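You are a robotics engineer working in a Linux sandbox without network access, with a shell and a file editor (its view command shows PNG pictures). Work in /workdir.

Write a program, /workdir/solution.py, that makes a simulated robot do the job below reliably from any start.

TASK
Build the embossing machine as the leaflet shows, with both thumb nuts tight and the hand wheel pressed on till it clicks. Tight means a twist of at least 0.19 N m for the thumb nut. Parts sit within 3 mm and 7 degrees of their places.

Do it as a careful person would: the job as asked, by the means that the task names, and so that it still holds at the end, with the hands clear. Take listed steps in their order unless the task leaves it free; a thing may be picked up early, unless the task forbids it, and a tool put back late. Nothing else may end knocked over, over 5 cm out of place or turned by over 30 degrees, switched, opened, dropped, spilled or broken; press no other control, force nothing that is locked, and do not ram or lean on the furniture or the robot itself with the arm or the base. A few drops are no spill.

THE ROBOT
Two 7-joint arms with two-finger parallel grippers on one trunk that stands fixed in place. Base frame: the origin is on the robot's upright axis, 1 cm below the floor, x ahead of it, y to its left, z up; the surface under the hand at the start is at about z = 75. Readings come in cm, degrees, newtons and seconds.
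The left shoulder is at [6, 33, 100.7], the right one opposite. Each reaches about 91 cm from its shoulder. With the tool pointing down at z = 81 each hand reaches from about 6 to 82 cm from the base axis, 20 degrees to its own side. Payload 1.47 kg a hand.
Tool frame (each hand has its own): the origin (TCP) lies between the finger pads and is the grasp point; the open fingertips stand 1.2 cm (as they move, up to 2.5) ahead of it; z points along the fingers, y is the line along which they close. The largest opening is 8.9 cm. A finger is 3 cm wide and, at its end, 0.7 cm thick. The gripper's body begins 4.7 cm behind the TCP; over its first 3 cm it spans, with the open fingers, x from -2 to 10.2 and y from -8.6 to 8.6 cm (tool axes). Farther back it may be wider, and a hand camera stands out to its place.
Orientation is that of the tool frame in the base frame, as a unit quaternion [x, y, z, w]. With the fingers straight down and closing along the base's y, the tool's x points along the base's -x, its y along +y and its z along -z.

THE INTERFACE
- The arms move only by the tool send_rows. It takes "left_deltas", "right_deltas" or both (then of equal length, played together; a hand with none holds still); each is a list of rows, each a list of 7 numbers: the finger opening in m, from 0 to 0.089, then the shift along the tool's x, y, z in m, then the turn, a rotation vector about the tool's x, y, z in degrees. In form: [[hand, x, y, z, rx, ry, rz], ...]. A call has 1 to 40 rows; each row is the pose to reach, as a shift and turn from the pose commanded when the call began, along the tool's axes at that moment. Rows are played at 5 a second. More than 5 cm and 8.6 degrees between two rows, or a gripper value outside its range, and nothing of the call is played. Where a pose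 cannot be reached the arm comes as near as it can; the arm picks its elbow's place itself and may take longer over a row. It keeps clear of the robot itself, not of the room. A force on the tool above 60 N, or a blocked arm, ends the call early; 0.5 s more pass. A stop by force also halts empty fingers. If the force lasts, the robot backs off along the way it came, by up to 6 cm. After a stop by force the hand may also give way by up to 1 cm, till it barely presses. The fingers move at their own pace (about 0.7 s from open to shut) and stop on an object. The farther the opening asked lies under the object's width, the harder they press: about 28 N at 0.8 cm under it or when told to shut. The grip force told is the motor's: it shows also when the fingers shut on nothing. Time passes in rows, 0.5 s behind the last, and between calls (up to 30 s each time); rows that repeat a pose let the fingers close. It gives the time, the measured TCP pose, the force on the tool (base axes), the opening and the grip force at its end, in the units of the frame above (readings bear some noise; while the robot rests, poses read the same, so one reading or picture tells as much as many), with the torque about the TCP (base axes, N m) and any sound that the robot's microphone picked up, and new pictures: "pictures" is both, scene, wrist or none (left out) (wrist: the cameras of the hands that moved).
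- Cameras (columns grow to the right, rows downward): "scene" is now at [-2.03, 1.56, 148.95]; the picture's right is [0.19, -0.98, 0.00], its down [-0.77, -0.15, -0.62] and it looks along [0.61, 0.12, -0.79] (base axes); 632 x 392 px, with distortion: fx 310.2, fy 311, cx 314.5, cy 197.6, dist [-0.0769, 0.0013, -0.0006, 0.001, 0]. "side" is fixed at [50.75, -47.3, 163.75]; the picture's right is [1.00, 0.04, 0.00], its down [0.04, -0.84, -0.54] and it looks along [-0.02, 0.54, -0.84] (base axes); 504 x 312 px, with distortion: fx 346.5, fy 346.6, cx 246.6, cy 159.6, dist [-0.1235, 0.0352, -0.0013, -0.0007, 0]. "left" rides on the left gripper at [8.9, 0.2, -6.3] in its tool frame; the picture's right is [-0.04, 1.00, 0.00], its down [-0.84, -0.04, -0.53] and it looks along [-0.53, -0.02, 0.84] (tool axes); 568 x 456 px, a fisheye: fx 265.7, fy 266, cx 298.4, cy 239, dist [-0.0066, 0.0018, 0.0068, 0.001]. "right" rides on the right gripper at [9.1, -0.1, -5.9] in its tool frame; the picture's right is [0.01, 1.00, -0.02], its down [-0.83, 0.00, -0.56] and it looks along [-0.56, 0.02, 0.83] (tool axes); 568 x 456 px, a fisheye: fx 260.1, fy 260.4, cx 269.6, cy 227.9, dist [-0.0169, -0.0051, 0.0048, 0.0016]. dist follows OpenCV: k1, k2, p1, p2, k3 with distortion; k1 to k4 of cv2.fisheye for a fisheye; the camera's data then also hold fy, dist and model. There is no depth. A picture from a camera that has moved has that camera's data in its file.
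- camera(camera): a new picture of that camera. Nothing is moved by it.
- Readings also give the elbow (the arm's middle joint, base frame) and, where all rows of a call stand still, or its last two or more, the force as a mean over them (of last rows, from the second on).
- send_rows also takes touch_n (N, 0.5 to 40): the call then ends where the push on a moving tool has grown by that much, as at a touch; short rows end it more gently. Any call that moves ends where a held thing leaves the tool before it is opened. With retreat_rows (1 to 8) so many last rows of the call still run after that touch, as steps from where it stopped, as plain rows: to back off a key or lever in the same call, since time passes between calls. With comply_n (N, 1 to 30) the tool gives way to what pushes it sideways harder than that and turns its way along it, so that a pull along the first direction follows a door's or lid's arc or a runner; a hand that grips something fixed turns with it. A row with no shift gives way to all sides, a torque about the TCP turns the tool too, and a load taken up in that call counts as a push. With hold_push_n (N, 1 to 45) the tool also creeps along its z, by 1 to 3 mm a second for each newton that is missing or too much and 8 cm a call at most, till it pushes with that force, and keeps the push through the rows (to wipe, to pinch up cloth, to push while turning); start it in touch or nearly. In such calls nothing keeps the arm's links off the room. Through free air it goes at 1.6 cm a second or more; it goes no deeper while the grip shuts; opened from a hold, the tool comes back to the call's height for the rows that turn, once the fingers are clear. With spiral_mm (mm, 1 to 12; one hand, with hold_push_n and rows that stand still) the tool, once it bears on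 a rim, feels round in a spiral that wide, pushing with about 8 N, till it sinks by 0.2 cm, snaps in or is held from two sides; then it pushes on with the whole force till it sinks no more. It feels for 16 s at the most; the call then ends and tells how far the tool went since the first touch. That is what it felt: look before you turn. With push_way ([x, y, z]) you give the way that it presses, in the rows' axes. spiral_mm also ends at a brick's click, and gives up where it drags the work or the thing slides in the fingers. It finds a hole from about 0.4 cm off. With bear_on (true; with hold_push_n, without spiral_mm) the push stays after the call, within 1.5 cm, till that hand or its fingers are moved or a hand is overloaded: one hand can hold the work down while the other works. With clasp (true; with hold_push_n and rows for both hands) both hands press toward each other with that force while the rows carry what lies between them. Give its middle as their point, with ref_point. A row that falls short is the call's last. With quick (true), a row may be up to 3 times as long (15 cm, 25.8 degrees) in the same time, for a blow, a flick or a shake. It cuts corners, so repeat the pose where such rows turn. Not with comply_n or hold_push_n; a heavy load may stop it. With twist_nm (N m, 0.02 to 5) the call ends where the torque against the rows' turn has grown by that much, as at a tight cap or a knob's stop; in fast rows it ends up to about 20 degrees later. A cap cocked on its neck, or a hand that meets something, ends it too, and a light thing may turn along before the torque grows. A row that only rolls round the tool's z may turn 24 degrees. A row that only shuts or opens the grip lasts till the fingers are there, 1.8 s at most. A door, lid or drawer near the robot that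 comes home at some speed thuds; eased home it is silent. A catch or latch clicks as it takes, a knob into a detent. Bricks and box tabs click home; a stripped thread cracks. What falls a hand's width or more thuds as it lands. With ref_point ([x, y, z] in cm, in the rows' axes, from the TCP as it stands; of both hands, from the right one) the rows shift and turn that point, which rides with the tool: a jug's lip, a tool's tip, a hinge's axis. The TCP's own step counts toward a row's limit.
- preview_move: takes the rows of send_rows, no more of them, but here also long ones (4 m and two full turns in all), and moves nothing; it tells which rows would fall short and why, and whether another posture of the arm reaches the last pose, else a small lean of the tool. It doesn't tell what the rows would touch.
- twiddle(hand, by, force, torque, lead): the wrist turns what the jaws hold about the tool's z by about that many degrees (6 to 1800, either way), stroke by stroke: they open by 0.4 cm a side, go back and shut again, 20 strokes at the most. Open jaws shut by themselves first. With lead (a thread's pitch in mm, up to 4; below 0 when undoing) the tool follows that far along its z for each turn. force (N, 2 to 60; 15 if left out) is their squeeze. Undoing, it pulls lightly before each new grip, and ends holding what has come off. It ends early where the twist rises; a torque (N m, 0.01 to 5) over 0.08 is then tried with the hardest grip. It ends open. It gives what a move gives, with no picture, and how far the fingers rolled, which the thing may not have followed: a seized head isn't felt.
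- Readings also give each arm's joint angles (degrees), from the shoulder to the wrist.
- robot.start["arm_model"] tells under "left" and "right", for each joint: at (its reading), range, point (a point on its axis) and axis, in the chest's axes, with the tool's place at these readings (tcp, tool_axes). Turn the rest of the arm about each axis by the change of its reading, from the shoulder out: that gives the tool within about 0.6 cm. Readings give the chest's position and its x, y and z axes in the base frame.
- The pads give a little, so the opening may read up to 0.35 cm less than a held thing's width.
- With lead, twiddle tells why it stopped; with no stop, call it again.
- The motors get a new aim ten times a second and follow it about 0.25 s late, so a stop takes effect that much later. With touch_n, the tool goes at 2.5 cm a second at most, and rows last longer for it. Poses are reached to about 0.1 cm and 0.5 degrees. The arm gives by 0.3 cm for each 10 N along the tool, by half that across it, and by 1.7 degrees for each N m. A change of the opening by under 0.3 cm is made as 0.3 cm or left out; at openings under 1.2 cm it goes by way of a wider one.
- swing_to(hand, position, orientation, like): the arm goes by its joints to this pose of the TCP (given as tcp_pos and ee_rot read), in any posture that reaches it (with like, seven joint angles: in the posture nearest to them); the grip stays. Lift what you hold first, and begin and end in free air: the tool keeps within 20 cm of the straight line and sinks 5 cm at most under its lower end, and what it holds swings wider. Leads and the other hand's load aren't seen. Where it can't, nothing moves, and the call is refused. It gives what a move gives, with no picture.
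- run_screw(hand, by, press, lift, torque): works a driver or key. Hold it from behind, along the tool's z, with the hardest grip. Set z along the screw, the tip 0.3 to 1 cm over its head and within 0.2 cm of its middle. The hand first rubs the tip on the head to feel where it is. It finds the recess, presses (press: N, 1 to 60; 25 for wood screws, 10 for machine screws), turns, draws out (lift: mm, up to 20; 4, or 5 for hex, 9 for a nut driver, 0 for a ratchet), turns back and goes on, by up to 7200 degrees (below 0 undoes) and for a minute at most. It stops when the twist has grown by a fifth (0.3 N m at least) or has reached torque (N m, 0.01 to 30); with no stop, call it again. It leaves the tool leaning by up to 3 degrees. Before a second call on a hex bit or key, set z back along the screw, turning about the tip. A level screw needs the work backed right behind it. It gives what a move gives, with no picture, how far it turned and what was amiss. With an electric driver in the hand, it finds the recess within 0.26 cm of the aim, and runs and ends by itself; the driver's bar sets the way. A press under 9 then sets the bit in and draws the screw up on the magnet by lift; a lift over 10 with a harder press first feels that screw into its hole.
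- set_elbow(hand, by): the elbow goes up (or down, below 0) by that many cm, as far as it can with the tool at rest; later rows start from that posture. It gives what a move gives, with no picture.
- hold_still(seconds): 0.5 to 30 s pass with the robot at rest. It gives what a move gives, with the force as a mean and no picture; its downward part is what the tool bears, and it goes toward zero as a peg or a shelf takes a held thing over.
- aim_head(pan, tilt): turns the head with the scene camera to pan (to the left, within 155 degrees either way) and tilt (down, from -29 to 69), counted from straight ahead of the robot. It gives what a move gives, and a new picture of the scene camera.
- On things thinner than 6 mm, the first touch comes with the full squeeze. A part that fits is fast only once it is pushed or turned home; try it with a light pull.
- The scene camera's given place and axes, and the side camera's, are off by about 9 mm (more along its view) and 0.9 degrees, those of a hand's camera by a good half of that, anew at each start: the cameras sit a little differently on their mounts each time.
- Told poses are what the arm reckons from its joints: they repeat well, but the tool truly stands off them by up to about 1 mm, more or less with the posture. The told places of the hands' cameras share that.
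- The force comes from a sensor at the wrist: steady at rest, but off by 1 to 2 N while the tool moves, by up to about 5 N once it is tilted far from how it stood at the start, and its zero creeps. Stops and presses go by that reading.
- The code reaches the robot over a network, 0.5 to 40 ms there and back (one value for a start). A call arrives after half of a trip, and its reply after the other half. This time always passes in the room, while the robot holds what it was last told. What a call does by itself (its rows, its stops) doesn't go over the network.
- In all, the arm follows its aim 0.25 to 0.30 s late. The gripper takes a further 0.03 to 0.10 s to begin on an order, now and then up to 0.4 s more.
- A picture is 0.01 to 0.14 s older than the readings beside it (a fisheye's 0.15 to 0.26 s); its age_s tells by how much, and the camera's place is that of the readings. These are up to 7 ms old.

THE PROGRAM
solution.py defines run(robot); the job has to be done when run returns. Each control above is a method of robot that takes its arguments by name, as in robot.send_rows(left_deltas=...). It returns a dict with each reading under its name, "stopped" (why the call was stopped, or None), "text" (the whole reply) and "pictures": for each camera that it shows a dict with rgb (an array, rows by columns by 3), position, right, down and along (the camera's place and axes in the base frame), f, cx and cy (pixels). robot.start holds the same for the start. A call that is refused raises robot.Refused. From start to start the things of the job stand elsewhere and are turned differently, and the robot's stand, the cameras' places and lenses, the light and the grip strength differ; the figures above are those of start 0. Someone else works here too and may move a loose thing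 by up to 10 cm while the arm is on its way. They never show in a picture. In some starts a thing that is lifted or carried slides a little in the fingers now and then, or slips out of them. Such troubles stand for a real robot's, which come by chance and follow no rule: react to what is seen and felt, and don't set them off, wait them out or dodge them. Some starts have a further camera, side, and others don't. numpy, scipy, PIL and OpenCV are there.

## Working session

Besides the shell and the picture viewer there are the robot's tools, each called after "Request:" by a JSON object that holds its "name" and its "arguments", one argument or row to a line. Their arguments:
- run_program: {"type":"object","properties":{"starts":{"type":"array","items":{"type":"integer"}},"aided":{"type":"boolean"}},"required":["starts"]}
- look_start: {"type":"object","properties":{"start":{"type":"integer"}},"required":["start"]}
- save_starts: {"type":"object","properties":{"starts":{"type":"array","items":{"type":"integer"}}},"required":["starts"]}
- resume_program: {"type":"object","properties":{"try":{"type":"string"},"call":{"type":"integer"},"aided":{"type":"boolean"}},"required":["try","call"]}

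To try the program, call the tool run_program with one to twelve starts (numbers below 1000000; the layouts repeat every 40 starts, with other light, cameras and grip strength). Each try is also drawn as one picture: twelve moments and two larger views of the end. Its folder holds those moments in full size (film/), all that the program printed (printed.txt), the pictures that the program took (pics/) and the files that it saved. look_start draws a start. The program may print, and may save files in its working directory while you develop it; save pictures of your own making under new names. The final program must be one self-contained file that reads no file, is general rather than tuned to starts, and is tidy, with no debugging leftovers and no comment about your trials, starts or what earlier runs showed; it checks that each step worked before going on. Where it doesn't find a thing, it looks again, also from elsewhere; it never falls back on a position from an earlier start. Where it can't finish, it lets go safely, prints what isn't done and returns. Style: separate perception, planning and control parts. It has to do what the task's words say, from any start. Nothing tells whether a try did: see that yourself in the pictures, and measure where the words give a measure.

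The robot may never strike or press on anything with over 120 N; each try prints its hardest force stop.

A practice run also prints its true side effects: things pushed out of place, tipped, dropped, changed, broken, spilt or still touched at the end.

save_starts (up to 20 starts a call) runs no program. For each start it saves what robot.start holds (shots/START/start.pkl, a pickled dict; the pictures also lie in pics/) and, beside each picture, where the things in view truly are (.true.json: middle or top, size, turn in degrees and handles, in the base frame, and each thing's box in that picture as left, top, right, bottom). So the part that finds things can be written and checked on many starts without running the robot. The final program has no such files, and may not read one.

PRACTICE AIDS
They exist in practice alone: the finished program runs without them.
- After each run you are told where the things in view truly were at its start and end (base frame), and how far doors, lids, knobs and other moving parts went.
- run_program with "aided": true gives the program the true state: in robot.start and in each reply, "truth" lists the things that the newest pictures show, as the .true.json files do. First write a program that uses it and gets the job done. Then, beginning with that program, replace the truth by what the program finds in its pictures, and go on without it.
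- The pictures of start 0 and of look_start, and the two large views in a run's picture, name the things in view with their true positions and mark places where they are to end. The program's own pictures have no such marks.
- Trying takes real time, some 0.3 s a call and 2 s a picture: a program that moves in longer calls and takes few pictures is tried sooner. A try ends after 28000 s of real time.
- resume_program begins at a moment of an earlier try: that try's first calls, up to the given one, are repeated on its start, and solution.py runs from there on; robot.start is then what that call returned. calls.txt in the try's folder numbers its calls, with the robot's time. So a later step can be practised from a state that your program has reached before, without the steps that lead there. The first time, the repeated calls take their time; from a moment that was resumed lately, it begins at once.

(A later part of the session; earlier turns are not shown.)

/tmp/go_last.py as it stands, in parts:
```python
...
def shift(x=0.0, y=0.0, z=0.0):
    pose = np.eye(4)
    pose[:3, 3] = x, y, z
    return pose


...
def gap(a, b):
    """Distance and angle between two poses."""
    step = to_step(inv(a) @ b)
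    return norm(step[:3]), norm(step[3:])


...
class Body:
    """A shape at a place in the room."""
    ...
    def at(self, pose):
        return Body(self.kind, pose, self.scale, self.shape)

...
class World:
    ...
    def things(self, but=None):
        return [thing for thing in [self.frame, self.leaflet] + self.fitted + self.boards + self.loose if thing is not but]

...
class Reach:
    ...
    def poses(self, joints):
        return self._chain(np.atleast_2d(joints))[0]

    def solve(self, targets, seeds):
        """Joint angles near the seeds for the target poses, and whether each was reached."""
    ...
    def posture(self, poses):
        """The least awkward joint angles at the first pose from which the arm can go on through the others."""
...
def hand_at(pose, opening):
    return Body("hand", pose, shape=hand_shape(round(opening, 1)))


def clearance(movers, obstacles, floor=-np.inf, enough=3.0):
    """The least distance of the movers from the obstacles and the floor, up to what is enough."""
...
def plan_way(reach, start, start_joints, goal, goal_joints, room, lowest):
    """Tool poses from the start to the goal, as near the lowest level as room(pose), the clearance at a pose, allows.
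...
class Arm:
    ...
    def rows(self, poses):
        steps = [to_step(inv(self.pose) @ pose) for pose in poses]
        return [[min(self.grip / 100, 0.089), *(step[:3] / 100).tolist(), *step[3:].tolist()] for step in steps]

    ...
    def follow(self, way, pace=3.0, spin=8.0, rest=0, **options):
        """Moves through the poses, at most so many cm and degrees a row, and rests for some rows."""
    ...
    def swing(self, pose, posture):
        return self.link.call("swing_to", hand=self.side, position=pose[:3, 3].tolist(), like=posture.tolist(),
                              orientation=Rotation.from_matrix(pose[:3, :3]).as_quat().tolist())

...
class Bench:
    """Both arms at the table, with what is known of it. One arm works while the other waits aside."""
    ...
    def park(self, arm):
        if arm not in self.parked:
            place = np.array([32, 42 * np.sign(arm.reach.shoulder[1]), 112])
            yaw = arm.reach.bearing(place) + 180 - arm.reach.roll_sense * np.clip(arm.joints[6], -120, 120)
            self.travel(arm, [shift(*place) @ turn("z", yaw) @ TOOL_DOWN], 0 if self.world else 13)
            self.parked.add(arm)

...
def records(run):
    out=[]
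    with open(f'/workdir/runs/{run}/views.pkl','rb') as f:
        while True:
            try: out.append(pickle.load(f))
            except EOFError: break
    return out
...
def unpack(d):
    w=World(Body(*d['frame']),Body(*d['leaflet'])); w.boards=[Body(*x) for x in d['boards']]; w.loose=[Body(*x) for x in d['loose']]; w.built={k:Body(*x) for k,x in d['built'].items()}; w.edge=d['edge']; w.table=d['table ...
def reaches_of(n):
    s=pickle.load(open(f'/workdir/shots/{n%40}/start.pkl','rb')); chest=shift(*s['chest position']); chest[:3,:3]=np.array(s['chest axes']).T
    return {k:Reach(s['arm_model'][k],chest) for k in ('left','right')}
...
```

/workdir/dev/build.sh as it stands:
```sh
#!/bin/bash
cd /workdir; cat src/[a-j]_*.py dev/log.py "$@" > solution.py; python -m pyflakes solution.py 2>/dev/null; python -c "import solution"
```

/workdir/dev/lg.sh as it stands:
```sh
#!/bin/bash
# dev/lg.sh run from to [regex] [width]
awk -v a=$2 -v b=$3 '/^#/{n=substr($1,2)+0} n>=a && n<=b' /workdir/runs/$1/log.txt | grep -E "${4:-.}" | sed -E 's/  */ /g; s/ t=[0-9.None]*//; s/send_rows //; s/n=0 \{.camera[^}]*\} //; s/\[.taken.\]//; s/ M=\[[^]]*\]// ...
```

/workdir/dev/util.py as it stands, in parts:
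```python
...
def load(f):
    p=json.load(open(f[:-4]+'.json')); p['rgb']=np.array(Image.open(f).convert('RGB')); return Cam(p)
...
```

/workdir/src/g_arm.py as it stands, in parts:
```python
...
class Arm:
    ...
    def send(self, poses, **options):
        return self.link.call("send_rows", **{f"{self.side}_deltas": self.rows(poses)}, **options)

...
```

```bash
cd /workdir && cat runs/044_start71/printed.txt | cut -c1-200 | uniq -c; grep -n "TROUBLE" runs/044_start71/log.txt | head -20; cat dev/log.py dev/ov.py dev/brd.py dev/go.sh
```

```text
      1 upper bearing block at the gear end: the fingers met something on their way to the block
      1 upper bearing block at the gear end: the block is not where it was
      1 upper bearing block at the wheel end: the block is not where it was
      2 upper bearing block at the wheel end: no block is to be seen
      1 Not done: upper bearing block at the wheel end, top bridge, thumb nut at the gear end, thumb nut at the wheel end, rear feed platform, front feed platform, hand wheel
252:>> TROUBLE the fingers met something on their way to the block
262:>> TROUBLE the block is not where it was
512:>> TROUBLE the block is not where it was
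687:>> TROUBLE no block is to be seen
850:>> TROUBLE no block is to be seen
import pickle as _pk, time as _time
np.set_printoptions(precision=2, suppress=True, linewidth=200)
_VIEWS = []
_init = View.__init__
def _logged(self, picture, tool=None, opening=None, mount_error=None):
    _init(self, picture, tool, opening, mount_error)
    p = dict(picture); p['rgb'] = cv2.imencode('.png', np.asarray(picture['rgb'], np.uint8))[1]
    self.number = len(_VIEWS); _VIEWS.append(0)
    with open('views.pkl', 'ab') as f: _pk.dump(dict(picture=p, tool=tool, opening=opening, err=mount_error, tag=_TAG[0], truth=_TRUTH[0], state=_state()), f)
View.__init__ = _logged
_TAG = ['']; _TRUTH = [None]; _N = [0]
_call = Link.call
def _lc(self, control, **a):
    _N[0] += 1
    try: r = _call(self, control, **a)
    except Trouble as e:
        with open('log.txt', 'a') as f: f.write(f'#{_N[0]} {e}\n')
        raise
    if 'truth' in r and r.get('pictures'): _TRUTH[0] = r['truth']
    side = a.get('hand') or a.get('camera') or ('left' if 'left_deltas' in a else 'right')
    if control == 'camera': _TAG[0] = side
    with open('log.txt', 'a') as f:
        o = {k: (round(v, 2) if isinstance(v, float) else v) for k, v in a.items() if not k.endswith('deltas') and k not in ('position', 'orientation', 'like', 'hand')}
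        f.write(f"#{_N[0]} t={r.get('time')} {control} {side} n={len(a.get(side + '_deltas', []))} {o} ")
        if side + '_tcp_pos' in r and control != 'camera':
            f.write(f"p={r[side + '_tcp_pos']} F={r.get(side + '_mean force', r[side + '_contact_force'])} M={r[side + '_ft_torque']} w={r[side + '_grip_width']}/{r[side + '_grip_force']} q={[round(q) for q in r[side + '_joint angles']]}")
        if control == 'camera': f.write(f'view {len(_VIEWS)}')
        extra = [l for l in r['text'].split('\n') if not l.startswith(('left_', 'right_', 'chest', 'head pan', 'time', 'left joints', 'right joints', 'pictures'))]
        f.write(f" {extra if extra else ''}\n")
    return r
Link.call = _lc
def note(*a):
    with open('log.txt', 'a') as f: print('>>', *a, file=f)

_B = [None]; _binit = Bench.__init__
def _bi(self, robot): _binit(self, robot); _B[0] = self
Bench.__init__ = _bi
def _state():
    B = _B[0]; b = lambda x: x and (x.kind, x.pose, x.scale)
    if not B or not B.world: return None
    w = B.world
    return dict(frame=b(w.frame), leaflet=b(w.leaflet), boards=[b(x) for x in w.boards], loose=[b(x) for x in w.loose], built={k: b(x) for k, x in w.built.items()}, edge=w.edge, table=w.table,
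                arms={s: dict(mount_error=a.mount_error, grip=a.grip, load=b(a.load), load_width=getattr(a, 'load_width', 0)) for s, a in B.arms.items()}, parked=[a.side for a in B.parked], model=B.link.robot.start['arm_model'])
def checkpoint(builder, name, *extra):
    note('=====', name, 'call', _N[0], 'cpu', round(_time.process_time()))
    with open(f'state_{_N[0]}.pkl', 'wb') as f: _pk.dump(dict(_state(), extra=extra, name=name), f)
_NM = {'platform': 'feed platform', 'bridge': 'top bridge', 'wheel': 'hand wheel', 'nut': 'thumb nut', 'block': 'bearing block', 'frame': 'embosser frame'}
def off_truth(b):
    T = [t for t in _TRUTH[0] or [] if t['name'] == _NM.get(b.kind, b.kind)]
    if not T: return ''
    t = min(T, key=lambda t: norm(b.middle - t['centre']))
    return f"true-est {(np.array(t['centre']) - b.middle) @ _B[0].world.frame.pose[:3, :3]} yaw {wrap(t['yaw'] - heading(b.pose), 90):.1f} tilt {t['tilt']}"
# dev/go.sh dev/ov.py run idx [cols size]: logged views with the state known at the next view drawn in
R=records(sys.argv[1]); idx=eval(sys.argv[2]); cols=int(sys.argv[3]) if len(sys.argv)>3 else 3; size=int(sys.argv[4]) if len(sys.argv)>4 else 560; ims=[]
for i in idx:
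    v=mkview(R[i]); st=R[i]['state']; bs=[]
    if st:
        w=unpack(st); bs=w.things()
        if v.tool is not None and st['arms'][v.tag]['load']: l=Body(*st['arms'][v.tag]['load']); bs=[l.at(v.tool@l.pose)]+bs
    im=np.ascontiguousarray(draw(v,bs,size,focus='all',dots=len(sys.argv)<6)[size//10:-size//10]); cv2.putText(im,str(i),(5,20),0,.7,(0,255,0),2); ims.append(im)
save(tile(ims,cols))
R=records(sys.argv[1]); last=None
for i,r in enumerate(R):
    for t in r['truth'] or []:
        if t['name']==sys.argv[2] and (last is None or norm(np.subtract(t['centre'],last))>.3): print(i,t['centre'],t['yaw']); last=t['centre']
#!/bin/bash
# dev/go.sh script [args]: run a dev script on top of src
export OMP_NUM_THREADS=1 OPENBLAS_NUM_THREADS=1; cd /workdir; s=$1; shift; t=/tmp/go_$$.py
cat src/[a-j]_*.py dev/viz.py $s > $t; python $t "$@"; r=$?; cp $t /tmp/go_last.py; rm $t; exit $r
```

```bash
cd /workdir && sed -n 225,275p runs/044_start71/log.txt | sed -E 's/  */ /g; s/ t=[0-9.None]*//; s/send_rows //; s/n=0 \{.camera[^}]*\} //; s/\[.taken.\]//; s/ M=\[[^]]*\]//; s/: the force on the tool changed by as much as was asked.*/ touch/; s/; the commanded.*//; s/ \{\}//; s/true-est/e/' | grep -v hold_still | cut -c1-190
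```

```text
>> ===== short roller hover call 169 cpu 43
#170 left n=3 p=[59.99, -4.43, 88.0] F=[-0.59, 0.61, -2.31] w=2.49/28.2 q=[37, 42, -3, 72, 2, 66, 139] 
#171 left n=31 {'touch_n': 6.0} p=[60.03, -4.6, 83.62] F=[-2.5, 4.3, -0.8] w=2.44/27.6 q=[37, 45, -3, 73, 3, 62, 140] ["stopped in row 30 (left hand) touch
>> lower (0, 0) [-0.18 -0.01 0.04]
#172 left n=2 p=[60.01, -4.61, 83.63] F=[-0.43, 0.97, -0.88] w=3.28/0.1 q=[37, 45, -3, 73, 2, 62, 140] 
#173 left n=7 p=[60.08, -4.72, 87.07] F=[-0.6, 0.6, -0.5] w=3.28/0.1 q=[37, 44, -4, 70, 2, 67, 140] 
#175 camera left view 39 
>> frame 0.78 [0.01 0.03 0.02 0. 0. 0.06] e [ 0.04 0.01 -0. ] yaw -0.2 tilt 0
>> sits 0.7 [-0.11 -0.04 -0.02] [-0.35 0.82 0.05] e [-0.18 -0.03 0.01] yaw -0.2 tilt 90
>> ===== upper bearing block at the gear end call 175 cpu 43
#176 left n=34 p=[31.87, 42.0, 111.96] F=[-0.74, 0.74, -0.55] w=3.28/0.1 q=[8, -40, -17, 124, -11, 95, 133] 
#177 swing_to left n=0 p=[32.0, 42.02, 112.01] F=[-0.2, 0.8, -0.4] w=3.28/0.0 q=[-19, -38, 0, 125, 0, 93, 120] 
#178 right n=22 p=[58.28, -32.71, 84.86] F=[0.72, -0.56, -0.3] w=8.87/0.0 q=[1, 18, -1, 114, 0, 48, -64] 
#180 camera right view 40 
#181 right n=19 p=[59.41, -28.57, 83.38] F=[0.6, -0.53, -0.18] w=8.87/0.1 q=[15, 22, -12, 112, 6, 47, 26] 
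#183 camera right view 41 
>> sight block 0.63 0.64 [ 0.08 -0.08 -0.03 0. 0. -4.6 ] e [ 0.01 -0.07 0.14] yaw 4.0 tilt 0
#184 right n=35 p=[60.27, -28.82, 81.83] F=[0.67, -0.68, 0.44] w=2.67/0.1 q=[-12, 26, 18, 110, -11, 46, -150] 
#186 camera right view 42 
>> sight block 0.67 0.7 [-0.02 0. 0.08 0. 0. 2.17] e [-0. -0.06 0.07] yaw 1.9 tilt 0
#187 right n=12 {'touch_n': 4.0} p=[60.28, -28.97, 81.87] F=[0.4, -0.6, 0.7] w=2.67/0.0 q=[-13, 26, 18, 110, -11, 46, -152] ["stopped in row 4 (right hand) touch
#188 right n=25 {'touch_n': 4.0} p=[60.22, -28.85, 81.88] F=[0.6, -1.0, 0.5] w=2.67/0.0 q=[-12, 26, 18, 110, -11, 46, -152] ["stopped in row 5 (right hand) touch
#189 right n=4 p=[60.23, -28.83, 85.36] F=[0.5, -0.8, -0.2] w=2.67/0.1 q=[-13, 22, 19, 108, -10, 51, -153] 
>> TROUBLE the fingers met something on their way to the block
>> ===== upper bearing block at the gear end call 189 cpu 45
#190 right n=6 p=[64.13, -30.75, 84.96] F=[0.62, -0.72, -0.12] w=8.84/0.0 q=[-12, 29, 17, 98, -10, 54, -146] 
#191 swing_to right n=0 p=[64.04, -30.73, 84.96] F=[0.7, -0.7, 0.1] w=8.84/0.0 q=[1, 28, 2, 99, -1, 53, -152] 
#193 camera right view 43 
#194 right n=17 p=[60.75, -32.48, 85.25] F=[1.0, -0.46, -0.08] w=8.84/0.0 q=[11, 34, -13, 88, 6, 74, -67] 
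#196 camera right view 44 
>> sight block 0.14 0.01 [-0.25 0.65 -0.03 0. 0. 92.66] e [0.13 0.63 0.09] yaw -0.8 tilt 0
>> TROUBLE the block is not where it was
>> ===== upper bearing block at the gear end call 196 cpu 47
#197 right n=6 p=[59.28, -30.9, 89.76] F=[0.68, -0.69, 0.11] w=8.84/0.0 q=[14, 16, -13, 108, 4, 56, -65] 
#199 camera right view 45 
#200 right n=23 p=[61.76, -31.1, 87.47] F=[0.69, -0.85, 0.09] w=8.84/0.0 q=[28, 25, -30, 103, 15, 55, 48] 
#201 swing_to right n=0 p=[61.76, -31.07, 87.49] F=[0.7, -0.8, -0.1] w=8.84/0.1 q=[2, 22, -1, 104, 0, 54, 58] 
#203 camera right view 46 
#204 right n=18 p=[58.04, -30.39, 87.44] F=[0.83, -0.8, -0.12] w=8.84/0.1 q=[15, 16, -13, 113, 5, 51, 145] 
#206 camera right view 47 
>> found block [(0.16, 90, [63.1, -43.6, 75.6])]
#207 right n=7 p=[60.93, -38.0, 84.77] F=[1.06, -0.76, -0.21] w=8.84/0.1 q=[10, 24, -16, 107, 9, 50, 146] 
```

```bash
cd /workdir && grep -n ">>" runs/044_start71/log.txt | sed -n '1,200p' | grep -E "=====|TROUBLE|found|sight|weight" | sed -E 's/  */ /g; s/true-est/e/' | cut -c1-200 | head -70; cat dev/viz.py | head -60
```

```text
41:>> found platform [(0.81, 4, [66.3, -40.5, 76.9]), (0.75, 0, [65.1, -29.1, 77.2])]
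42:>> found wheel [(0.72, 2, [55.3, -26.9, 78.5])]
43:>> found block [(0.76, 4, [57.0, -39.6, 76.2]), (0.63, 0, [47.1, -20.6, 75.8]), (0.63, 0, [60.2, -28.9, 76.4]), (0.61, 0, [49.2, -39.9, 76.4])]
44:>> found nut [(0.8, 2, [51.8, -33.9, 76.0]), (0.74, 0, [52.5, -37.9, 76.2])]
58:>> found bridge [(0.78, 0, [79.0, 19.3, 77.4])]
59:>> found short roller [(0.57, 1, [71.2, 22.3, 77.3]), (0.56, 0, [64.9, 22.9, 77.5])]
60:>> ===== long roller call 50 cpu 30
83:>> sight long roller 0.61 0.58 [ 0.07 -0. 0. 0. 0. 0.02] e [-0.06 0.05 -0.01] yaw 0.5 tilt 90
88:>> sight long roller 0.57 0.49 [-0.02 -0. 0. 0. 0. 0.11] e [-0.05 0.05 -0.01] yaw 0.4 tilt 90
93:>> weight long roller 1.83
105:>> ===== long roller hover call 85 cpu 35
116:>> ===== lower bearing block at the gear end call 92 cpu 35
125:>> sight block 0.57 0.75 [-0.01 -0.04 -0.07 0. 0. -0.82] e [0. 0.04 0.18] yaw 1.3 tilt 0
129:>> sight block 0.71 0.88 [ 0.06 0.03 -0.06 -0.01 -0.4 0.21] e [0.05 0. 0.24] yaw 1.1 tilt 0
134:>> weight block 0.32
146:>> ===== lower bearing block at the gear end hover call 114 cpu 38
156:>> ===== lower bearing block at the wheel end call 120 cpu 38
163:>> sight block 0.63 0.7 [-0.01 0.11 -0.06 0. 0. -3.77] e [-0.02 0.01 0.15] yaw 2.3 tilt 0
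167:>> sight block 0.61 0.69 [ 0.01 -0.03 0.02 0. 0. 0.8 ] e [-0. 0.04 0.13] yaw 1.5 tilt 0
172:>> weight block 0.47
184:>> ===== lower bearing block at the wheel end hover call 140 cpu 40
194:>> ===== short roller call 146 cpu 40
203:>> sight short roller 0.62 0.6 [ 0.04 -0.05 0. -0. -0. -0.15] e [-0.09 0.12 0.16] yaw 0.7 tilt 90
208:>> sight short roller 0.61 0.6 [ 0. 0.01 -0. 0. 0.01 0.25] e [-0.1 0.11 0.16] yaw 0.5 tilt 90
213:>> weight short roller 2.0
225:>> ===== short roller hover call 169 cpu 43
235:>> ===== upper bearing block at the gear end call 175 cpu 43
244:>> sight block 0.63 0.64 [ 0.08 -0.08 -0.03 0. 0. -4.6 ] e [ 0.01 -0.07 0.14] yaw 4.0 tilt 0
248:>> sight block 0.67 0.7 [-0.02 0. 0.08 0. 0. 2.17] e [-0. -0.06 0.07] yaw 1.9 tilt 0
252:>> TROUBLE the fingers met something on their way to the block
253:>> ===== upper bearing block at the gear end call 189 cpu 45
261:>> sight block 0.14 0.01 [-0.25 0.65 -0.03 0. 0. 92.66] e [0.13 0.63 0.09] yaw -0.8 tilt 0
262:>> TROUBLE the block is not where it was
263:>> ===== upper bearing block at the gear end call 196 cpu 47
274:>> found block [(0.16, 90, [63.1, -43.6, 75.6])]
282:>> sight block 0.81 0.8 [ 0.07 0.12 0.05 2.82 -5.43 -0.01] e [-0.02 0.06 0.26] yaw 0.6 tilt 0
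286:>> sight block 0.65 0.62 [-0.01 0.02 0.11 0.05 3.13 0.71] e [-0.04 0.03 0.15] yaw -0.1 tilt 0
291:>> weight block 0.51
306:>> sight block 0.73 0.66 [ 0.04 0.02 -0.02 0. 0. 1.04] e [ 0.07 -0.04 0.12] yaw -1.0 tilt 0
311:>> sight block 0.74 0.76 [ 0.01 -0.01 0.05 -0. 0. -0.27] e [ 0.07 -0.05 0.06] yaw -0.8 tilt 0
316:>> weight block 0.46
328:>> ===== upper bearing block at the gear end hover call 248 cpu 59
338:>> ===== upper bearing block at the wheel end call 254 cpu 59
349:>> found block [(0.24, 90, [68.6, -40.9, 75.6])]
360:>> found block [(0.28, 0, [68.5, -41.3, 75.8])]
371:>> found block [(0.21, 4, [66.1, -10.9, 75.5])]
383:>> found block [(0.19, 90, [62.0, -12.0, 75.6])]
394:>> found block [(0.13, 90, [82.6, -38.8, 75.6])]
404:>> found block [(0.32, 0, [60.1, -28.6, 76.4])]
414:>> found block [(0.3, 0, [60.2, -28.8, 76.4])]
425:>> found block [(0.2, 90, [63.0, -11.8, 75.6])]
436:>> found block [(0.08, 90, [32.2, -53.9, 75.6])]
447:>> found block [(0.16, 90, [61.3, -11.6, 77.2])]
459:>> found block [(0.24, 90, [68.5, -44.6, 75.6])]
469:>> found block [(0.44, 80, [65.2, -45.8, 76.0])]
477:>> sight block 0.3 0.11 [ 0.57 0.87 -0.14 -6.89 -8.65 63.93] e [-17.47 -1.01 0.88] yaw -29.3 tilt 0
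485:>> sight platform 0.77 0.84 [ 0.01 -0.04 -0. -0.02 0. -0.2 ] e [ 0.03 -0.04 0.25] yaw -0.1 tilt 5
490:>> sight platform 0.79 0.84 [ 0.01 0.05 0.08 0.66 -0.12 0.24] e [ 0.03 -0.01 0.17] yaw -0.3 tilt 5
495:>> weight platform 0.45
511:>> sight block 0.18 0.22 [ 1.65 -0.04 -1.24 -91.15 40.72 76.1 ] e [-15.31 -2.52 0.7 ] yaw -13.0 tilt 0
512:>> TROUBLE the block is not where it was
513:>> ===== upper bearing block at the wheel end call 409 cpu 151
526:>> found block [(0.06, 90, [62.3, -43.6, 75.6])]
538:>> found block [(0.15, 0, [80.1, -37.8, 75.8])]
549:>> found block [(0.19, 90, [62.0, -13.1, 75.6])]
560:>> found block [(0.11, 0, [59.7, -29.8, 76.4])]
571:>> found block [(0.21, 0, [56.4, -13.5, 75.8])]
583:>> found block [(0.27, 0, [43.2, -48.6, 75.8])]
594:>> found block [(0.25, 0, [43.5, -47.9, 75.8])]
606:>> found block [(0.17, 90, [84.2, -39.8, 75.6])]
import json,glob,pickle,time,sys
from PIL import Image
np.set_printoptions(precision=3,suppress=True,linewidth=170)
def loadpic(f):
    p=json.load(open(f[:-4]+'.json')); p['rgb']=np.array(Image.open(f).convert('RGB')); return p
def tile(ims,cols):
    h=max(i.shape[0] for i in ims);w=max(i.shape[1] for i in ims)
    W=np.zeros((h*((len(ims)+cols-1)//cols),w*cols,3),np.uint8)
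    for k,i in enumerate(ims): W[h*(k//cols):h*(k//cols)+i.shape[0],w*(k%cols):w*(k%cols)+i.shape[1]]=i
    return W
def save(a,f='/workdir/dev/m.png'): Image.fromarray(a).save(f)
def draw(v,bodies,size=450,screens=(),gamma=1.3,focus=None,half=None,dots=True):
    outs=[v.outline(b,screens)[1] for b in bodies]
    if isinstance(focus,str): c=np.array(v.rgb.shape[1::-1])/2; h=c[0]
    elif focus is not None: c=v.pixels(np.asarray(focus,float)); h=half
    else:
        P=outs[0] if len(outs[0]) else np.array([[0,0],[568,456.]]); c=(P.min(0)+P.max(0))/2; h=half or np.ptp(P,axis=0).max()/2+10
    k=size/(2*h); sg=-1 if v.fisheye else 1
    M=np.array([[sg*k,0,size/2-sg*k*c[0]],[0,sg*k,size/2-sg*k*c[1]]])
    im=cv2.warpAffine((255*(v.rgb/255)**(1/gamma)).astype(np.uint8),M,(size,size),flags=cv2.INTER_CUBIC)
    for n,P in enumerate(outs if dots else []):
        for p in P@M[:,:2].T+M[:,2]:
            if k>1.5: cv2.circle(im,(int(p[0]*16),int(p[1]*16)),14,[(0,255,0),(255,0,0),(0,255,255),(255,255,0)][n%4],-1,cv2.LINE_AA,4)
            elif 0<=p[0]<size-1 and 0<=p[1]<size-1: im[int(p[1]+.5),int(p[0]+.5)]=[(0,255,0),(255,0,0),(0,255,255),(255,255,0)][n%4]
    return im
def truth(s):
    th={}
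    for f in glob.glob(f'/workdir/shots/{s}/pics/*.true.json'):
        for t in json.load(open(f))['things']: th[(t['name'],tuple(t['centre']))]=t
    return list(th.values())

def records(run):
    out=[]
    with open(f'/workdir/runs/{run}/views.pkl','rb') as f:
        while True:
            try: out.append(pickle.load(f))
            except EOFError: break
    return out
def mkview(r,err='rec'):
    p=dict(r['picture']); p['rgb']=cv2.imdecode(p['rgb'],1)
    v=View(p,r['tool'],r['opening'],r['err'] if isinstance(err,str) else err); v.tag=r['tag']; return v
def raw(r):
    im=cv2.imdecode(r['picture']['rgb'],1)
    return np.ascontiguousarray(im[::-1,::-1]) if r['tool'] is not None else im
def alltruth(R):
    T={}
    for r in R:
        for t in r['truth'] or []: T[(t['name'],tuple(t['centre']))]=t
    return list(T.values())
def named(T,n): return [t for t in T if t['name']==n]
SETS=[r.split('/')[-1] for r in sorted(glob.glob('/workdir/runs/01[01]_*'))]
def dataset(run):
    R=records(run); T=alltruth(R); have={t['name'] for t in T}; T+=[t for t in truth(int(run.split('start')[1])%40) if t['name'] not in have]
    E,F,s=pickle.load(open('/workdir/dev/cal5.pkl','rb'))[run]
    V=[mkview(r,None if r['tool'] is None else E[r['tag']=='right']) for r in R]
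    return V,T,Body('frame',F,s)
def tbody(t,kind,s=1.): return Body(kind,shift(*t['centre'][:2],t['foot_top_z'][0])@turn('z',t['yaw']),s)
NM={'platform':'feed platform','bridge':'top bridge','wheel':'hand wheel','nut':'thumb nut','block':'bearing block','frame':'embosser frame'}
def pack(w):
    b=lambda x:(x.kind,x.pose,x.scale)
```

```bash
cd /workdir && dev/go.sh dev/brd.py 044_start71 "feed platform" | awk 'NR<40' | sort -k2 -u | head; dev/go.sh dev/ov.py 044_start71 "[40,41,42,43,44,46]" 3 520
```

```text
0 [65.1, -29.2, 77.4] 80.0
0 [66.3, -40.5, 77.2] -75.0
```

View /workdir/dev/m.png

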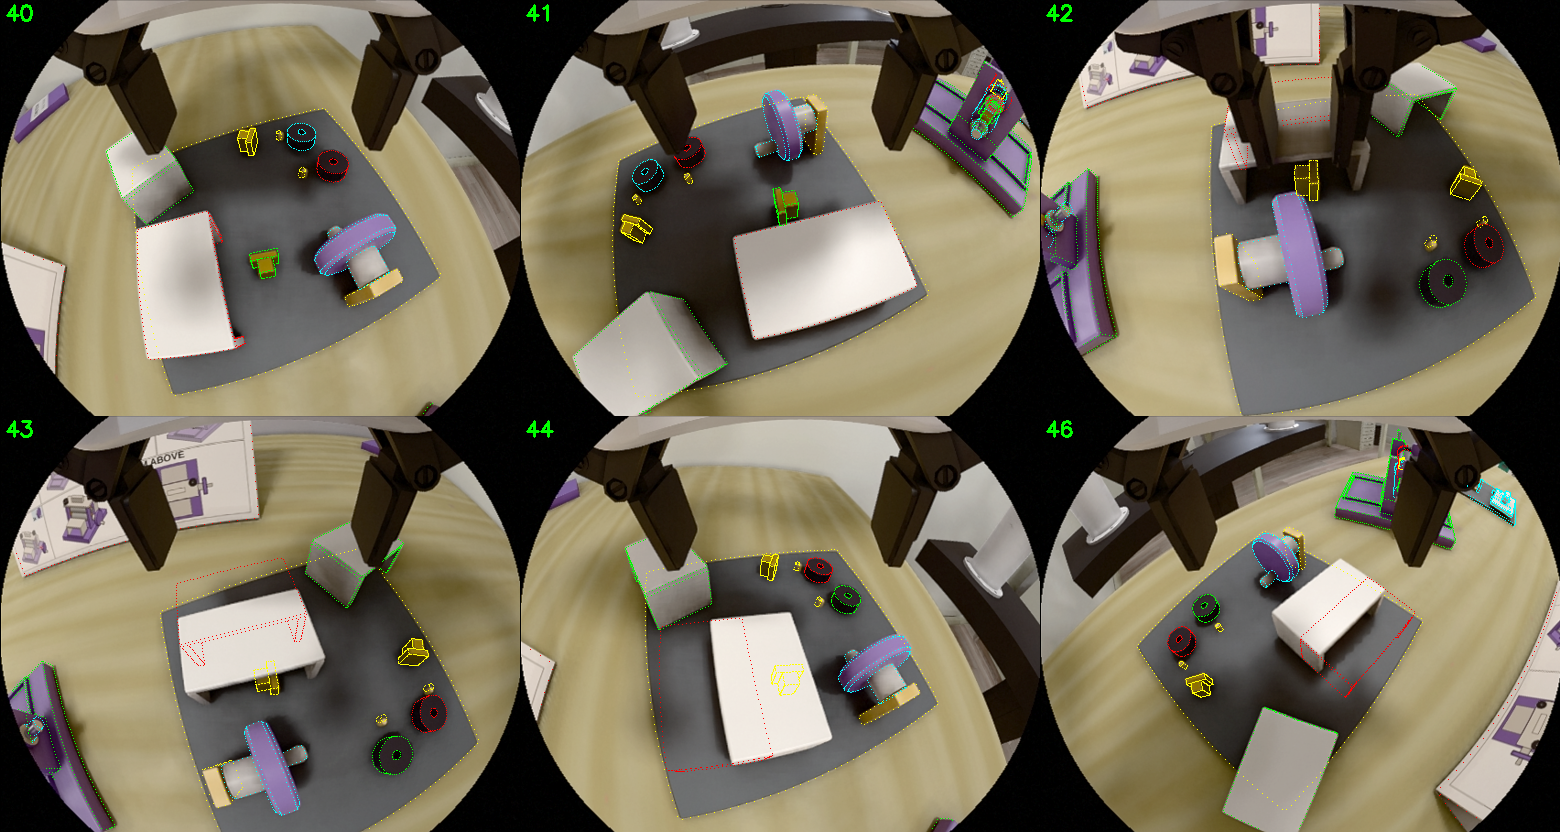

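```bash
cd /workdir && dev/lg.sh 044_start67 1056 1098 | grep -v hold_still | cut -c1-185; sed -n 60,90p dev/viz.py
```

```text
#1057 camera right view 175 
>> sight platform 0.74 0.73 [ 0.04 0. -0.02 0.01 -0.09 0. ] e [ 0.02 -0.09 -0.01] yaw 0.1 tilt 90
#1058 right n=40 p=[68.44, -32.71, 87.92] F=[0.6, -0.2, -0.6] w=8.76/0.0 q=[-68, 54, 67, 112, 22, 23, -82] 
#1059 right n=9 p=[68.46, -33.68, 78.76] F=[0.53, -0.32, -0.76] w=8.76/0.1 q=[-67, 69, 63, 112, 16, 14, -98] 
#1060 swing_to right n=0 p=[68.49, -33.77, 78.77] F=[0.3, -0.3, -0.6] w=8.88/0.0 q=[-15, 40, 0, 105, 89, 54, -134] 
#1062 camera right view 176 
>> sight platform 0.44 0.01 [-0. -0. 0. -0. 0.06 -0. ] e [-3.26 4.14 -0.31] yaw -44.0 tilt 90
>> TROUBLE the platform is not where it was
>> ===== front feed platform call 1062 cpu 282
#1063 right n=26 p=[73.46, -30.77, 88.83] F=[0.36, -0.58, -0.39] w=8.88/0.0 q=[8, 47, -11, 61, 8, 72, -154] 
#1065 camera right view 177 
#1066 right n=33 p=[69.2, -30.04, 88.77] F=[0.59, -0.31, -0.9] w=8.88/0.0 q=[29, 42, -39, 79, 27, 68, -15] 
#1067 swing_to right n=0 p=[69.3, -29.97, 88.84] F=[0.5, -0.4, -0.8] w=8.88/0.1 q=[3, 36, 0, 79, 0, 65, 0] 
#1069 camera right view 178 
#1070 right n=22 p=[70.24, -32.17, 86.52] F=[0.25, -0.31, -0.82] w=8.88/0.0 q=[16, 41, -22, 78, 16, 63, 109] 
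#1071 swing_to right n=0 p=[70.26, -32.22, 86.54] F=[0.3, -0.3, -0.9] w=8.88/0.0 q=[0, 40, 1, 78, -1, 63, 118] 
#1073 camera right view 179 
>> found platform [(0.58, 90, [74.3, -25.4, 76.4])]
#1074 right n=16 p=[73.91, -22.32, 88.46] F=[0.36, -0.13, -0.85] w=8.88/0.1 q=[6, 51, 6, 56, -4, 73, 94] 
#1076 camera right view 180 
#1077 right n=40 p=[73.64, -24.53, 94.44] F=[0.3, 0.0, -0.4] w=8.88/0.0 q=[-8, 54, 36, 46, -29, 86, -109] 
#1078 right n=7 p=[73.65, -24.54, 86.48] F=[0.46, -0.01, -0.91] w=8.88/0.1 q=[-11, 55, 36, 59, -30, 74, -107] 
#1079 swing_to right n=0 p=[73.64, -24.55, 86.53] F=[0.5, 0.1, -0.7] w=8.88/0.0 q=[7, 50, 1, 60, -1, 70, -119] 
#1081 camera right view 181 
>> sight platform 0.65 0.71 [-0.01 0. 0.02 0. 0.12 0. ] e [ 0.01 0.01 -0.02] yaw -0.6 tilt 90
#1082 right n=40 p=[69.76, -26.41, 95.73] F=[0.1, 0.0, -0.4] w=8.88/0.1 q=[5, 15, 3, 124, 15, -8, -14] 
#1083 right n=11 p=[69.82, -26.01, 79.08] F=[0.25, 0.15, -0.62] w=8.88/0.1 q=[-4, 41, 14, 122, 11, -33, -16] 
#1084 swing_to right n=0 p=[69.86, -25.9, 79.12] F=[0.1, 0.0, -0.6] w=8.88/0.1 q=[-52, 60, 60, 111, -138, 30, 94] 
#1086 camera right view 182 
>> sight platform 0.63 0.68 [ 0.01 0. 0.02 -0. 0.09 0. ] e [-0. 0.03 -0.02] yaw -0.7 tilt 90
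#1087 right n=12 {'touch_n': 4.0} p=[72.28, -25.68, 77.02] F=[0.13, 0.11, -0.59] w=8.88/0.2 q=[-48, 65, 58, 105, -138, 30, 92] 
#1088 right n=4 {'touch_n': 4.0} p=[72.48, -25.59, 76.83] F=[0.19, 0.15, -0.77] w=8.88/0.0 q=[-47, 66, 58, 104, -140, 29, 92] 
#1089 right n=2 p=[72.48, -25.6, 76.84] F=[0.16, 0.08, -0.62] w=7.96/28.0 q=[-47, 66, 58, 104, -140, 29, 92] 
#1090 right n=8 {'touch_n': 12.0} p=[72.49, -25.57, 79.36] F=[0.1, -0.3, -0.98] w=7.96/27.9 q=[-48, 62, 59, 105, -136, 28, 90] 
>> weight platform 0.37
#1091 right n=40 p=[54.94, -5.65, 96.28] F=[0.3, 0.1, -0.8] w=7.96/27.9 q=[-58, 32, 92, 128, -83, 34, -89] 
#1092 right n=20 p=[52.81, -4.92, 83.64] F=[-5.77, -0.38, 3.76] w=8.04/28.0 q=[-39, 39, 71, 131, -111, 35, -85] 
#1094 camera right view 183 
>> load 0.09 [-0. -0.01 0.14 0. -0. 0. ] e [-0.03 -0.34 2.08] yaw -1.4 tilt 71
>> frame 0.13 [-0.03 -0.08 0. 0. 0. 0.56] e [-2.36 -1.12 -0.14] yaw -15.9 tilt 0
>> frame moved? 0.66 [ -2.42 -1.23 -0.01 0. 0. -15.13] e [ 0.02 0.03 -0.13] yaw -0.3 tilt 0
#1095 right n=8 p=[50.56, -1.17, 81.19] F=[0.25, 0.07, -0.99] w=8.04/27.9 q=[-23, 42, 68, 129, -108, 53, -68] 
#1097 camera right view 184 
>> load 0.17 [ 0. 0.42 -0.05 5.54 0. 0.01] e [ 0.03 -0.16 2.27] yaw -1.3 tilt 71
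>> TROUBLE the part is not seen in the fingers
>> ===== front feed platform call 1097 cpu 308
#1098 right n=40 p=[45.97, -14.53, 79.64] F=[0.1, 0.0, -0.4] w=6.48/0.0 q=[-6, 43, 54, 109, -57, 90, -15] ['stopped in row 40 (right hand): the held thing left the tool
>> TROUBLE the right arm did not arrive: stopped in row 40 (right hand): the held thing left the tool
>> ===== front feed platform call 1098 cpu 309
    b=lambda x:(x.kind,x.pose,x.scale)
    return dict(frame=b(w.frame),leaflet=b(w.leaflet),boards=[b(x) for x in w.boards],loose=[b(x) for x in w.loose],built={k:b(x) for k,x in w.built.items()},edge=w.edge,table=w.table)
def unpack(d):
    w=World(Body(*d['frame']),Body(*d['leaflet'])); w.boards=[Body(*x) for x in d['boards']]; w.loose=[Body(*x) for x in d['loose']]; w.built={k:Body(*x) for k,x in d['built'].items()}; w.edge=d['edge']; w.table=d['table']; return w
def reaches_of(n):
    s=pickle.load(open(f'/workdir/shots/{n%40}/start.pkl','rb')); chest=shift(*s['chest position']); chest[:3,:3]=np.array(s['chest axes']).T
    return {k:Reach(s['arm_model'][k],chest) for k in ('left','right')}
def topview(w,P,g=None,k=4):
    im=np.full((100*k//2+60,130*k,3),255,np.uint8); px=lambda p:(int((65-p[1])*k),int((98-p[0])*k))
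    for b in w.things()+([w.frame.at(g)] if g is not None else []):
        for s in b.shape.solids:
            c=cv2.convexHull(np.array([px(p) for p in carry(b.placement,s)])); cv2.polylines(im,[c],True,(255,0,0) if g is not None and b.pose is g else (0,0,0),1)
    p,n=w.edge; t=np.array([-n[1],n[0],0]); cv2.line(im,px(p-70*t),px(p+70*t),(0,150,0),1)
    for r in P.reaches.values():
        for h,col in((3,(0,0,255)),(16,(0,200,255))):
            R=max(d for d in np.arange(50,80,.25) if r.slack(shift(r.shoulder[0]+d,r.shoulder[1],w.table+h)@TOOL_DOWN)>.8); cv2.circle(im,px(r.shoulder),int(R*k),col,1)
    return im
note=lambda *a: print(">>",*a) if "-v" in sys.argv else None
```

```bash
cd /workdir && cat dev/resume.sh; cat /tmp/one.py; grep -rn "preview" --include=*.txt runs/*/log.txt runs/*/printed.txt | head -5; sed -n 1090,1093p runs/044_start67/calls.txt | cut -c1-300; ls runs/044_start67 | head -50
```

```text
#!/bin/bash
# dev/resume.sh run call script : build a solution.py that restores the state and runs script's go(builder, *extra)
cd /workdir; python - "$1" "$2" > /tmp/restore.py <<'P'
import sys,base64,zlib
d=base64.b64encode(zlib.compress(open(f'runs/{sys.argv[1]}/state_{sys.argv[2]}.pkl','rb').read()))
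print(f'''
def run(robot):
    import base64, zlib
    d = _pk.loads(zlib.decompress(base64.b64decode({d!r}))); _N[0] = {sys.argv[2]} + 1
    robot.start.update(robot.hold_still(seconds=0.5)); robot.start['arm_model'] = d['model']
    bench = Bench(robot); w = bench.world = World(Body(*d['frame']), Body(*d['leaflet']))
    w.boards = [Body(*x) for x in d['boards']]; w.loose = [Body(*x) for x in d['loose']]; w.built = {{k: Body(*x) for k, x in d['built'].items()}}; w.edge = d['edge']; w.table = d['table']
    for s, a in d['arms'].items():
        bench.arms[s].__dict__.update(a); bench.arms[s].load = a['load'] and Body(*a['load'])
    bench.parked = {{bench.arms[s] for s in d['parked']}}
    B = Builder(bench); B.taken_from = w.frame.middle; B.open_seats = [s for s in B.open_seats if s.name not in w.built or s.name == d['name']]
    go(B, *d['extra'])
''')
P
dev/build.sh /tmp/restore.py $3
def go(B, *extra):
    print(B.bench.link.persist(B.open_seats[0].name, lambda: B.complete(B.open_seats[0]), 6))
1090 2333.7 s send_rows
1091 2343.4 s send_rows
1092 2347.9 s send_rows
1093 2348.9 s hold_still
calls.txt
film
film.png
log.txt
pics
printed.txt
solution.py
state_1004.pkl
state_1044.pkl
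state_1050.pkl
state_1062.pkl
state_1097.pkl
state_1098.pkl
state_114.pkl
state_1164.pkl
state_1170.pkl
state_1179.pkl
state_120.pkl
state_1209.pkl
state_1237.pkl
state_155.pkl
state_214.pkl
state_220.pkl
state_243.pkl
state_249.pkl
state_295.pkl
state_301.pkl
state_336.pkl
state_360.pkl
state_382.pkl
state_406.pkl
state_430.pkl
state_455.pkl
state_480.pkl
state_505.pkl
state_51.pkl
state_569.pkl
state_575.pkl
state_599.pkl
state_605.pkl
state_628.pkl
state_775.pkl
state_795.pkl
state_85.pkl
state_92.pkl
state_965.pkl
state_979.pkl
views.pkl
```

```bash
cd /workdir && cat > /tmp/pv.py <<'E'
def run(robot):
    b = Bench(robot); a = b.arms['right']; b.park(b.arms['left'])
    q0 = np.array([-48, 62, 59, 105, -136, 28, 90.]); q1 = np.array([-39, 39, 71, 131, -111, 35, -85.])
    p0, p1 = a.reach.poses([q0, q1]); p0 = shift(z=17) @ p0; p1 = shift(z=12.6) @ p1
    q0 = a.reach.solve(p0, [q0])[0][0]; q1[2] = 60; q1 = a.reach.solve(p1, [q1])[0][0]
    print(q0, q1, a.reach.limits.T)
    a.swing(p0, q0); print(a.joints)
    way = plan_way(a.reach, a.pose, a.joints, p1, q1, lambda p: 3.0, 0)
    r = robot.preview_move(right_deltas=a.rows(way[:40])); print(len(way), {k: v for k, v in r.items() if k != 'pictures'})
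    for k in range(0, len(way), 4):
        a.follow(way[k:k + 4], rest=1); print(k, np.round(gap(a.pose, way[k:k + 4][-1]), 1), a.joints)
    t = b.link.reply['time']; r = a.swing(p0, q0); print(r['time'] - t, r['text'][-300:])
    far = [shift(x=4 * k) @ a.pose for k in range(1, 9)]
    r = robot.preview_move(right_deltas=a.rows(far)); print({k: v for k, v in r.items() if k != 'pictures'})
E
dev/build.sh /tmp/pv.py
```

```text
(no output)
```

Request:
{"name": "run_program", "arguments": {
  "starts": [67],
  "aided": true
}}

```text
start 67: the program ran to its end; ended at 29 s after 15 calls; force stops 0; side effects: none; picture: runs/045_start67/film.png
truly, at the start (base frame, cm): long roller middle [54.2, 21.5, 76.5], turned 175.0 degrees; short roller middle [60.6, 21.2, 76.5], turned 174.0 degrees; top bridge middle [70.1, 23.5, 76.5], turned 53.0 degrees; bearing block middle [56.5, -23.5, 75.4], turned -9.0 degrees; bearing block middle [49.6, -23.6, 75.4], turned -152.0 degrees; bearing block middle [59.2, -32.3, 75.4], turned 96.0 degrees; bearing block middle [47.4, -39.8, 75.4], turned 133.0 degrees; feed platform middle [62.8, -26.1, 76.5], turned 155.0 degrees; feed platform middle [63.3, -37.3, 76.5], turned 65.0 degrees; thumb nut middle [49.7, -33.8, 75.2], turned -113.0 degrees; thumb nut middle [55.9, -35.9, 75.2], turned 23.0 degrees; hand wheel middle [52.9, -26.9, 77.7], turned 95.0 degrees; fittings board middle [56.8, -32.0, 76.5], turned -85.0 degrees; embosser frame middle [64.6, -1.3, 79.7], turned -72.0 degrees; roller board middle [61.6, 21.3, 75.0], turned -95.0 degrees
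truly, at the end (base frame, cm): long roller middle [54.2, 21.5, 76.5], turned 175.0 degrees; short roller middle [60.6, 21.2, 76.5], turned 174.0 degrees; top bridge middle [70.1, 23.5, 76.5], turned 53.0 degrees; bearing block middle [56.5, -23.5, 75.4], turned -9.0 degrees; bearing block middle [49.6, -23.6, 75.4], turned -152.0 degrees; bearing block middle [59.2, -32.3, 75.4], turned 96.0 degrees; bearing block middle [47.4, -39.8, 75.4], turned 133.0 degrees; feed platform middle [62.8, -26.1, 76.5], turned 155.0 degrees; feed platform middle [63.3, -37.3, 76.5], turned 65.0 degrees; thumb nut middle [49.7, -33.8, 75.2], turned -113.0 degrees; thumb nut middle [55.9, -35.9, 75.2], turned 23.0 degrees; hand wheel middle [52.9, -26.9, 77.7], turned 95.0 degrees; embosser leaflet middle [90.2, -11.9, 87.1], turned -110.0 degrees; fittings board middle [56.8, -32.0, 76.5], turned -85.0 degrees; embosser frame middle [64.6, -1.3, 79.7], turned -72.0 degrees
.0, -0.0, 100.69]
chest axes: [[1.0, 0.0, 0.0], [0.0, 1.0, 0.0], [0.0, 0.0, 1.0]]
head pan, tilt: [-1.9, 50.7]
{'stopped': None, 'text': 'right hand would fall short: row 6, 7, 8 (row 6: the arm is stretched; short by 2.7 cm and 0.0 degrees; no clear posture reaches the last pose from here)', 'right hand would fall short': 'row 6, 7, 8 (row 6: the arm is stretched; short by 2.7 cm and 0.0 degrees; no clear posture reaches the last pose from here)', 'truth': [{'name': 'long roller', 'centre': [54.2, 21.5, 76.5], 'size': [2.9, 2.9, 14.9], 'yaw': 175.0, 'tilt': 90, 'foot_top_z': [75.0, 78.1]}, {'name': 'short roller', 'centre': [60.6, 21.2, 76.5], 'size': [2.9, 2.9, 13.4], 'yaw': 174.0, 'tilt': 90, 'foot_top_z': [74.9, 78.2]}, {'name': 'top bridge', 'centre': [70.1, 23.5, 76.5], 'size': [13.1, 5.4, 2.5], 'yaw': 53.0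, 'tilt': 0, 'foot_top_z': [75.3, 77.7]}, {'name': 'bearing block', 'centre': [56.5, -23.5, 75.4], 'size': [1.3, 1.8, 1.9], 'yaw': -9.0, 'tilt': 0, 'foot_top_z': [74.5, 76.4]}, {'name': 'bearing block', 'centre': [49.6, -23.6, 75.4], 'size': [1.3, 1.8, 1.9], 'yaw': -152.0, 'tilt': 0, 'foot_top_z': [74.5, 76.4]}, {'name': 'bearing block', 'centre': [59.2, -32.3, 75.4], 'size': [1.3, 1.8, 1.9], 'yaw': 96.0, 'tilt': 0, 'foot_top_z': [74.5, 76.4]}, {'name': 'bearing block', 'centre': [47.4, -39.8, 75.4], 'size': [1.3, 1.8, 1.9], 'yaw': 133.0, 'tilt': 0, 'foot_top_z': [74.5, 76.4]}, {'name': 'feed platform', 'centre': [62.8, -26.1, 76.5], 'size': [7.9, 5.0, 4.0], 'yaw': 155.0, 'tilt': 0, 'foot_top_z': [74.5, 78.4]}, {'name': 'feed platform', 'centre': [63.3, -37.3, 76.5], 'size': [7.9, 5.0, 4.0], 'yaw': 65.0, 'tilt': 0, 'foot_top_z': [74.5, 78.4]}, {'name': 'thumb nut', 'centre': [49.7, -33.8, 75.2], 'size': [2.7, 2.7, 1.5], 'yaw': -113.0, 'tilt': 0, 'foot_top_z': [74.5, 76.0]}, {'name': 'thumb nut', 'centre': [55.9, -35.9, 75.2], 'size': [2.7, 2.7, 1.5], 'yaw': 23.0, 'tilt': 0, 'foot_top_z': [74.5, 76.0]}, {'name': 'hand wheel', 'centre': [52.9, -26.9, 77.7], 'size': [5.2, 5.2, 4.5], 'yaw': 95.0, 'tilt': 92, 'foot_top_z': [75.1, 80.4]}, {'name': 'embosser leaflet', 'centre': [90.2, -11.9, 87.1], 'size': [42.0, 19.3, 26.5], 'yaw': -110.0, 'tilt': 0, 'foot_top_z': [73.9, 100.4]}, {'name': 'fittings board', 'centre': [56.8, -32.0, 76.5], 'size': [20.9, 21.9, 5.2], 'yaw': -85.0, 'tilt': 0, 'foot_top_z': [73.9, 79.0]}, {'name': 'embosser frame', 'centre': [64.6, -1.3, 79.7], 'size': [14.3, 17.3, 11.7], 'yaw': -72.0, 'tilt': 0, 'foot_top_z': [73.9, 85.6]}]}
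```

```bash
cd /workdir && sed "s/'truth'.*//" runs/045_start67/printed.txt | cut -c1-400 | head -24
```

```text
[-49.86  34.83  59.   107.92 -94.89  15.72  68.89] [ -31.06   -5.34   60.    137.67  -26.61    6.77 -142.87] [[-175. -116. -175.   -3. -175.  -95. -175.]
 [ 175.  118.  175.  181.  175.  178.  175.]]
[-47.8  33.1  55.9 107.8 -93.2  13.9  68.7]
36 {'stopped': None, 'text': 'every row is in reach', 'every row is in reach': '', 
0 [0.1 0.2] [-47.4  29.9  58.3 111.2 -87.5  14.1  46.1]
4 [0.  0.3] [-49.   28.6  63.9 114.  -82.2  16.8  22.7]
8 [0.  0.2] [-50.   26.8  68.  116.8 -80.   17.8   2.4]
12 [0.  0.2] [-52.5  26.8  74.3 119.4 -78.   21.2 -18.3]
16 [0.1 0.1] [-54.   26.1  79.  121.8 -76.7  23.1 -37.3]
20 [0.1 0.1] [-56.   26.7  84.  124.  -77.6  25.7 -55.2]
24 [0.1 0.1] [-57.8  26.8  88.5 126.4 -77.6  28.  -73.4]
28 [0.1 0.1] [-59.4  27.1  92.8 128.7 -78.4  30.4 -90.9]
32 [0.1 0.3] [ -61.1   28.1   96.5  131.   -79.4   32.9 -109. ]
4.199999999999999 rque: [-0.02, 0.01, -0.03]
right_grip_width: 8.88
right_grip_force: 0.0
right_joint angles: [-48.5, 33.7, 56.9, 107.8, -94.0, 14.3, 68.8]
right_elbow: [21.7, -44.0, 123.5]
chest position: [0.0, -0.0, 100.69]
chest axes: [[1.0, 0.0, 0.0], [0.0, 1.0, 0.0], [0.0, 0.0, 1.0]]
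head pan, tilt: [-1.9, 50.7]
{'stopped': None, 'text': 'right hand would fall short: row 6, 7, 8 (row 6: the arm is stretched; short by 2.7 cm and 0.0 degrees; no clear posture reaches the last pose from here)', 'right hand would fall short': 'row 6, 7, 8 (row 6: the arm is stretched; short by 2.7 cm and 0.0 degrees; no clear posture reaches the last pose from here)', 
```

```bash
cd /workdir && dev/go.sh dev/brd.py 044_start67 "embosser frame" | tail -8; cat > /tmp/w.py <<'E'
R=records('044_start67'); w=unpack(R[182]['state']); r=reaches_of(67)['right']
st=R[183]['state']; w=unpack(st); load=Body(*st['arms']['right']['load'])
q0=np.array([-48, 62, 59, 105, -136, 28, 90.]); p0=r.poses([q0])[0]; p1=R[183]['tool']
q1,s=r.posture([p1]); print(q1,s)
room=lambda p:clearance([hand_at(p,8.0),load.at(p@load.pose)],w.things(),w.table)
way=plan_way(r,p0,q0,p1,q1,room,w.table+10)
print(len(way)); print([(p[:3,3].round().tolist(),round(float(room(p)),1)) for p in way[30::2]])
print(w.frame.middle, p1)
E
dev/go.sh /tmp/w.py; dev/go.sh dev/ov.py 044_start67 "[176,182,183]" 3 520
```

```text
1 [64.6, -1.3, 79.7] -72.0
15 [59.5, -2.6, 79.7] -71.0
182 [57.6, -0.7, 79.7] -86.0
184 [57.1, 0.3, 79.7] -92.0
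[ -30.045   29.22    60.     129.582 -109.644   25.016  -80.22 ] 1.5
59
[([60.0, -9.0, 97.0], 3.0), ([59.0, -8.0, 97.0], 3.0), ([58.0, -7.0, 97.0], 3.0), ([57.0, -7.0, 97.0], 3.0), ([56.0, -6.0, 96.0], 3.0), ([55.0, -6.0, 96.0], 3.0), ([54.0, -5.0, 96.0], 3.0), ([53.0, -5.0, 96.0], 3.0), ([52.0, -5.0, 94.0], 3.0), ([52.0, -5.0, 92.0], 2.7), ([51.0, -5.0, 90.0], 2.8), ([51.0, -5.0, 88.0], 2.8), ([52.0, -5.0, 86.0], 2.4), ([52.0, -5.0, 85.0], 1.9), ([53.0, -5.0, 84.0], 1.4)]
[59.526 -2.558 79.836] [[-0.725 -0.332  0.603 52.83 ]
 [-0.257  0.943  0.21  -4.95 ]
 [-0.639 -0.003 -0.769 83.67 ]
 [ 0.     0.     0.     1.   ]]
```

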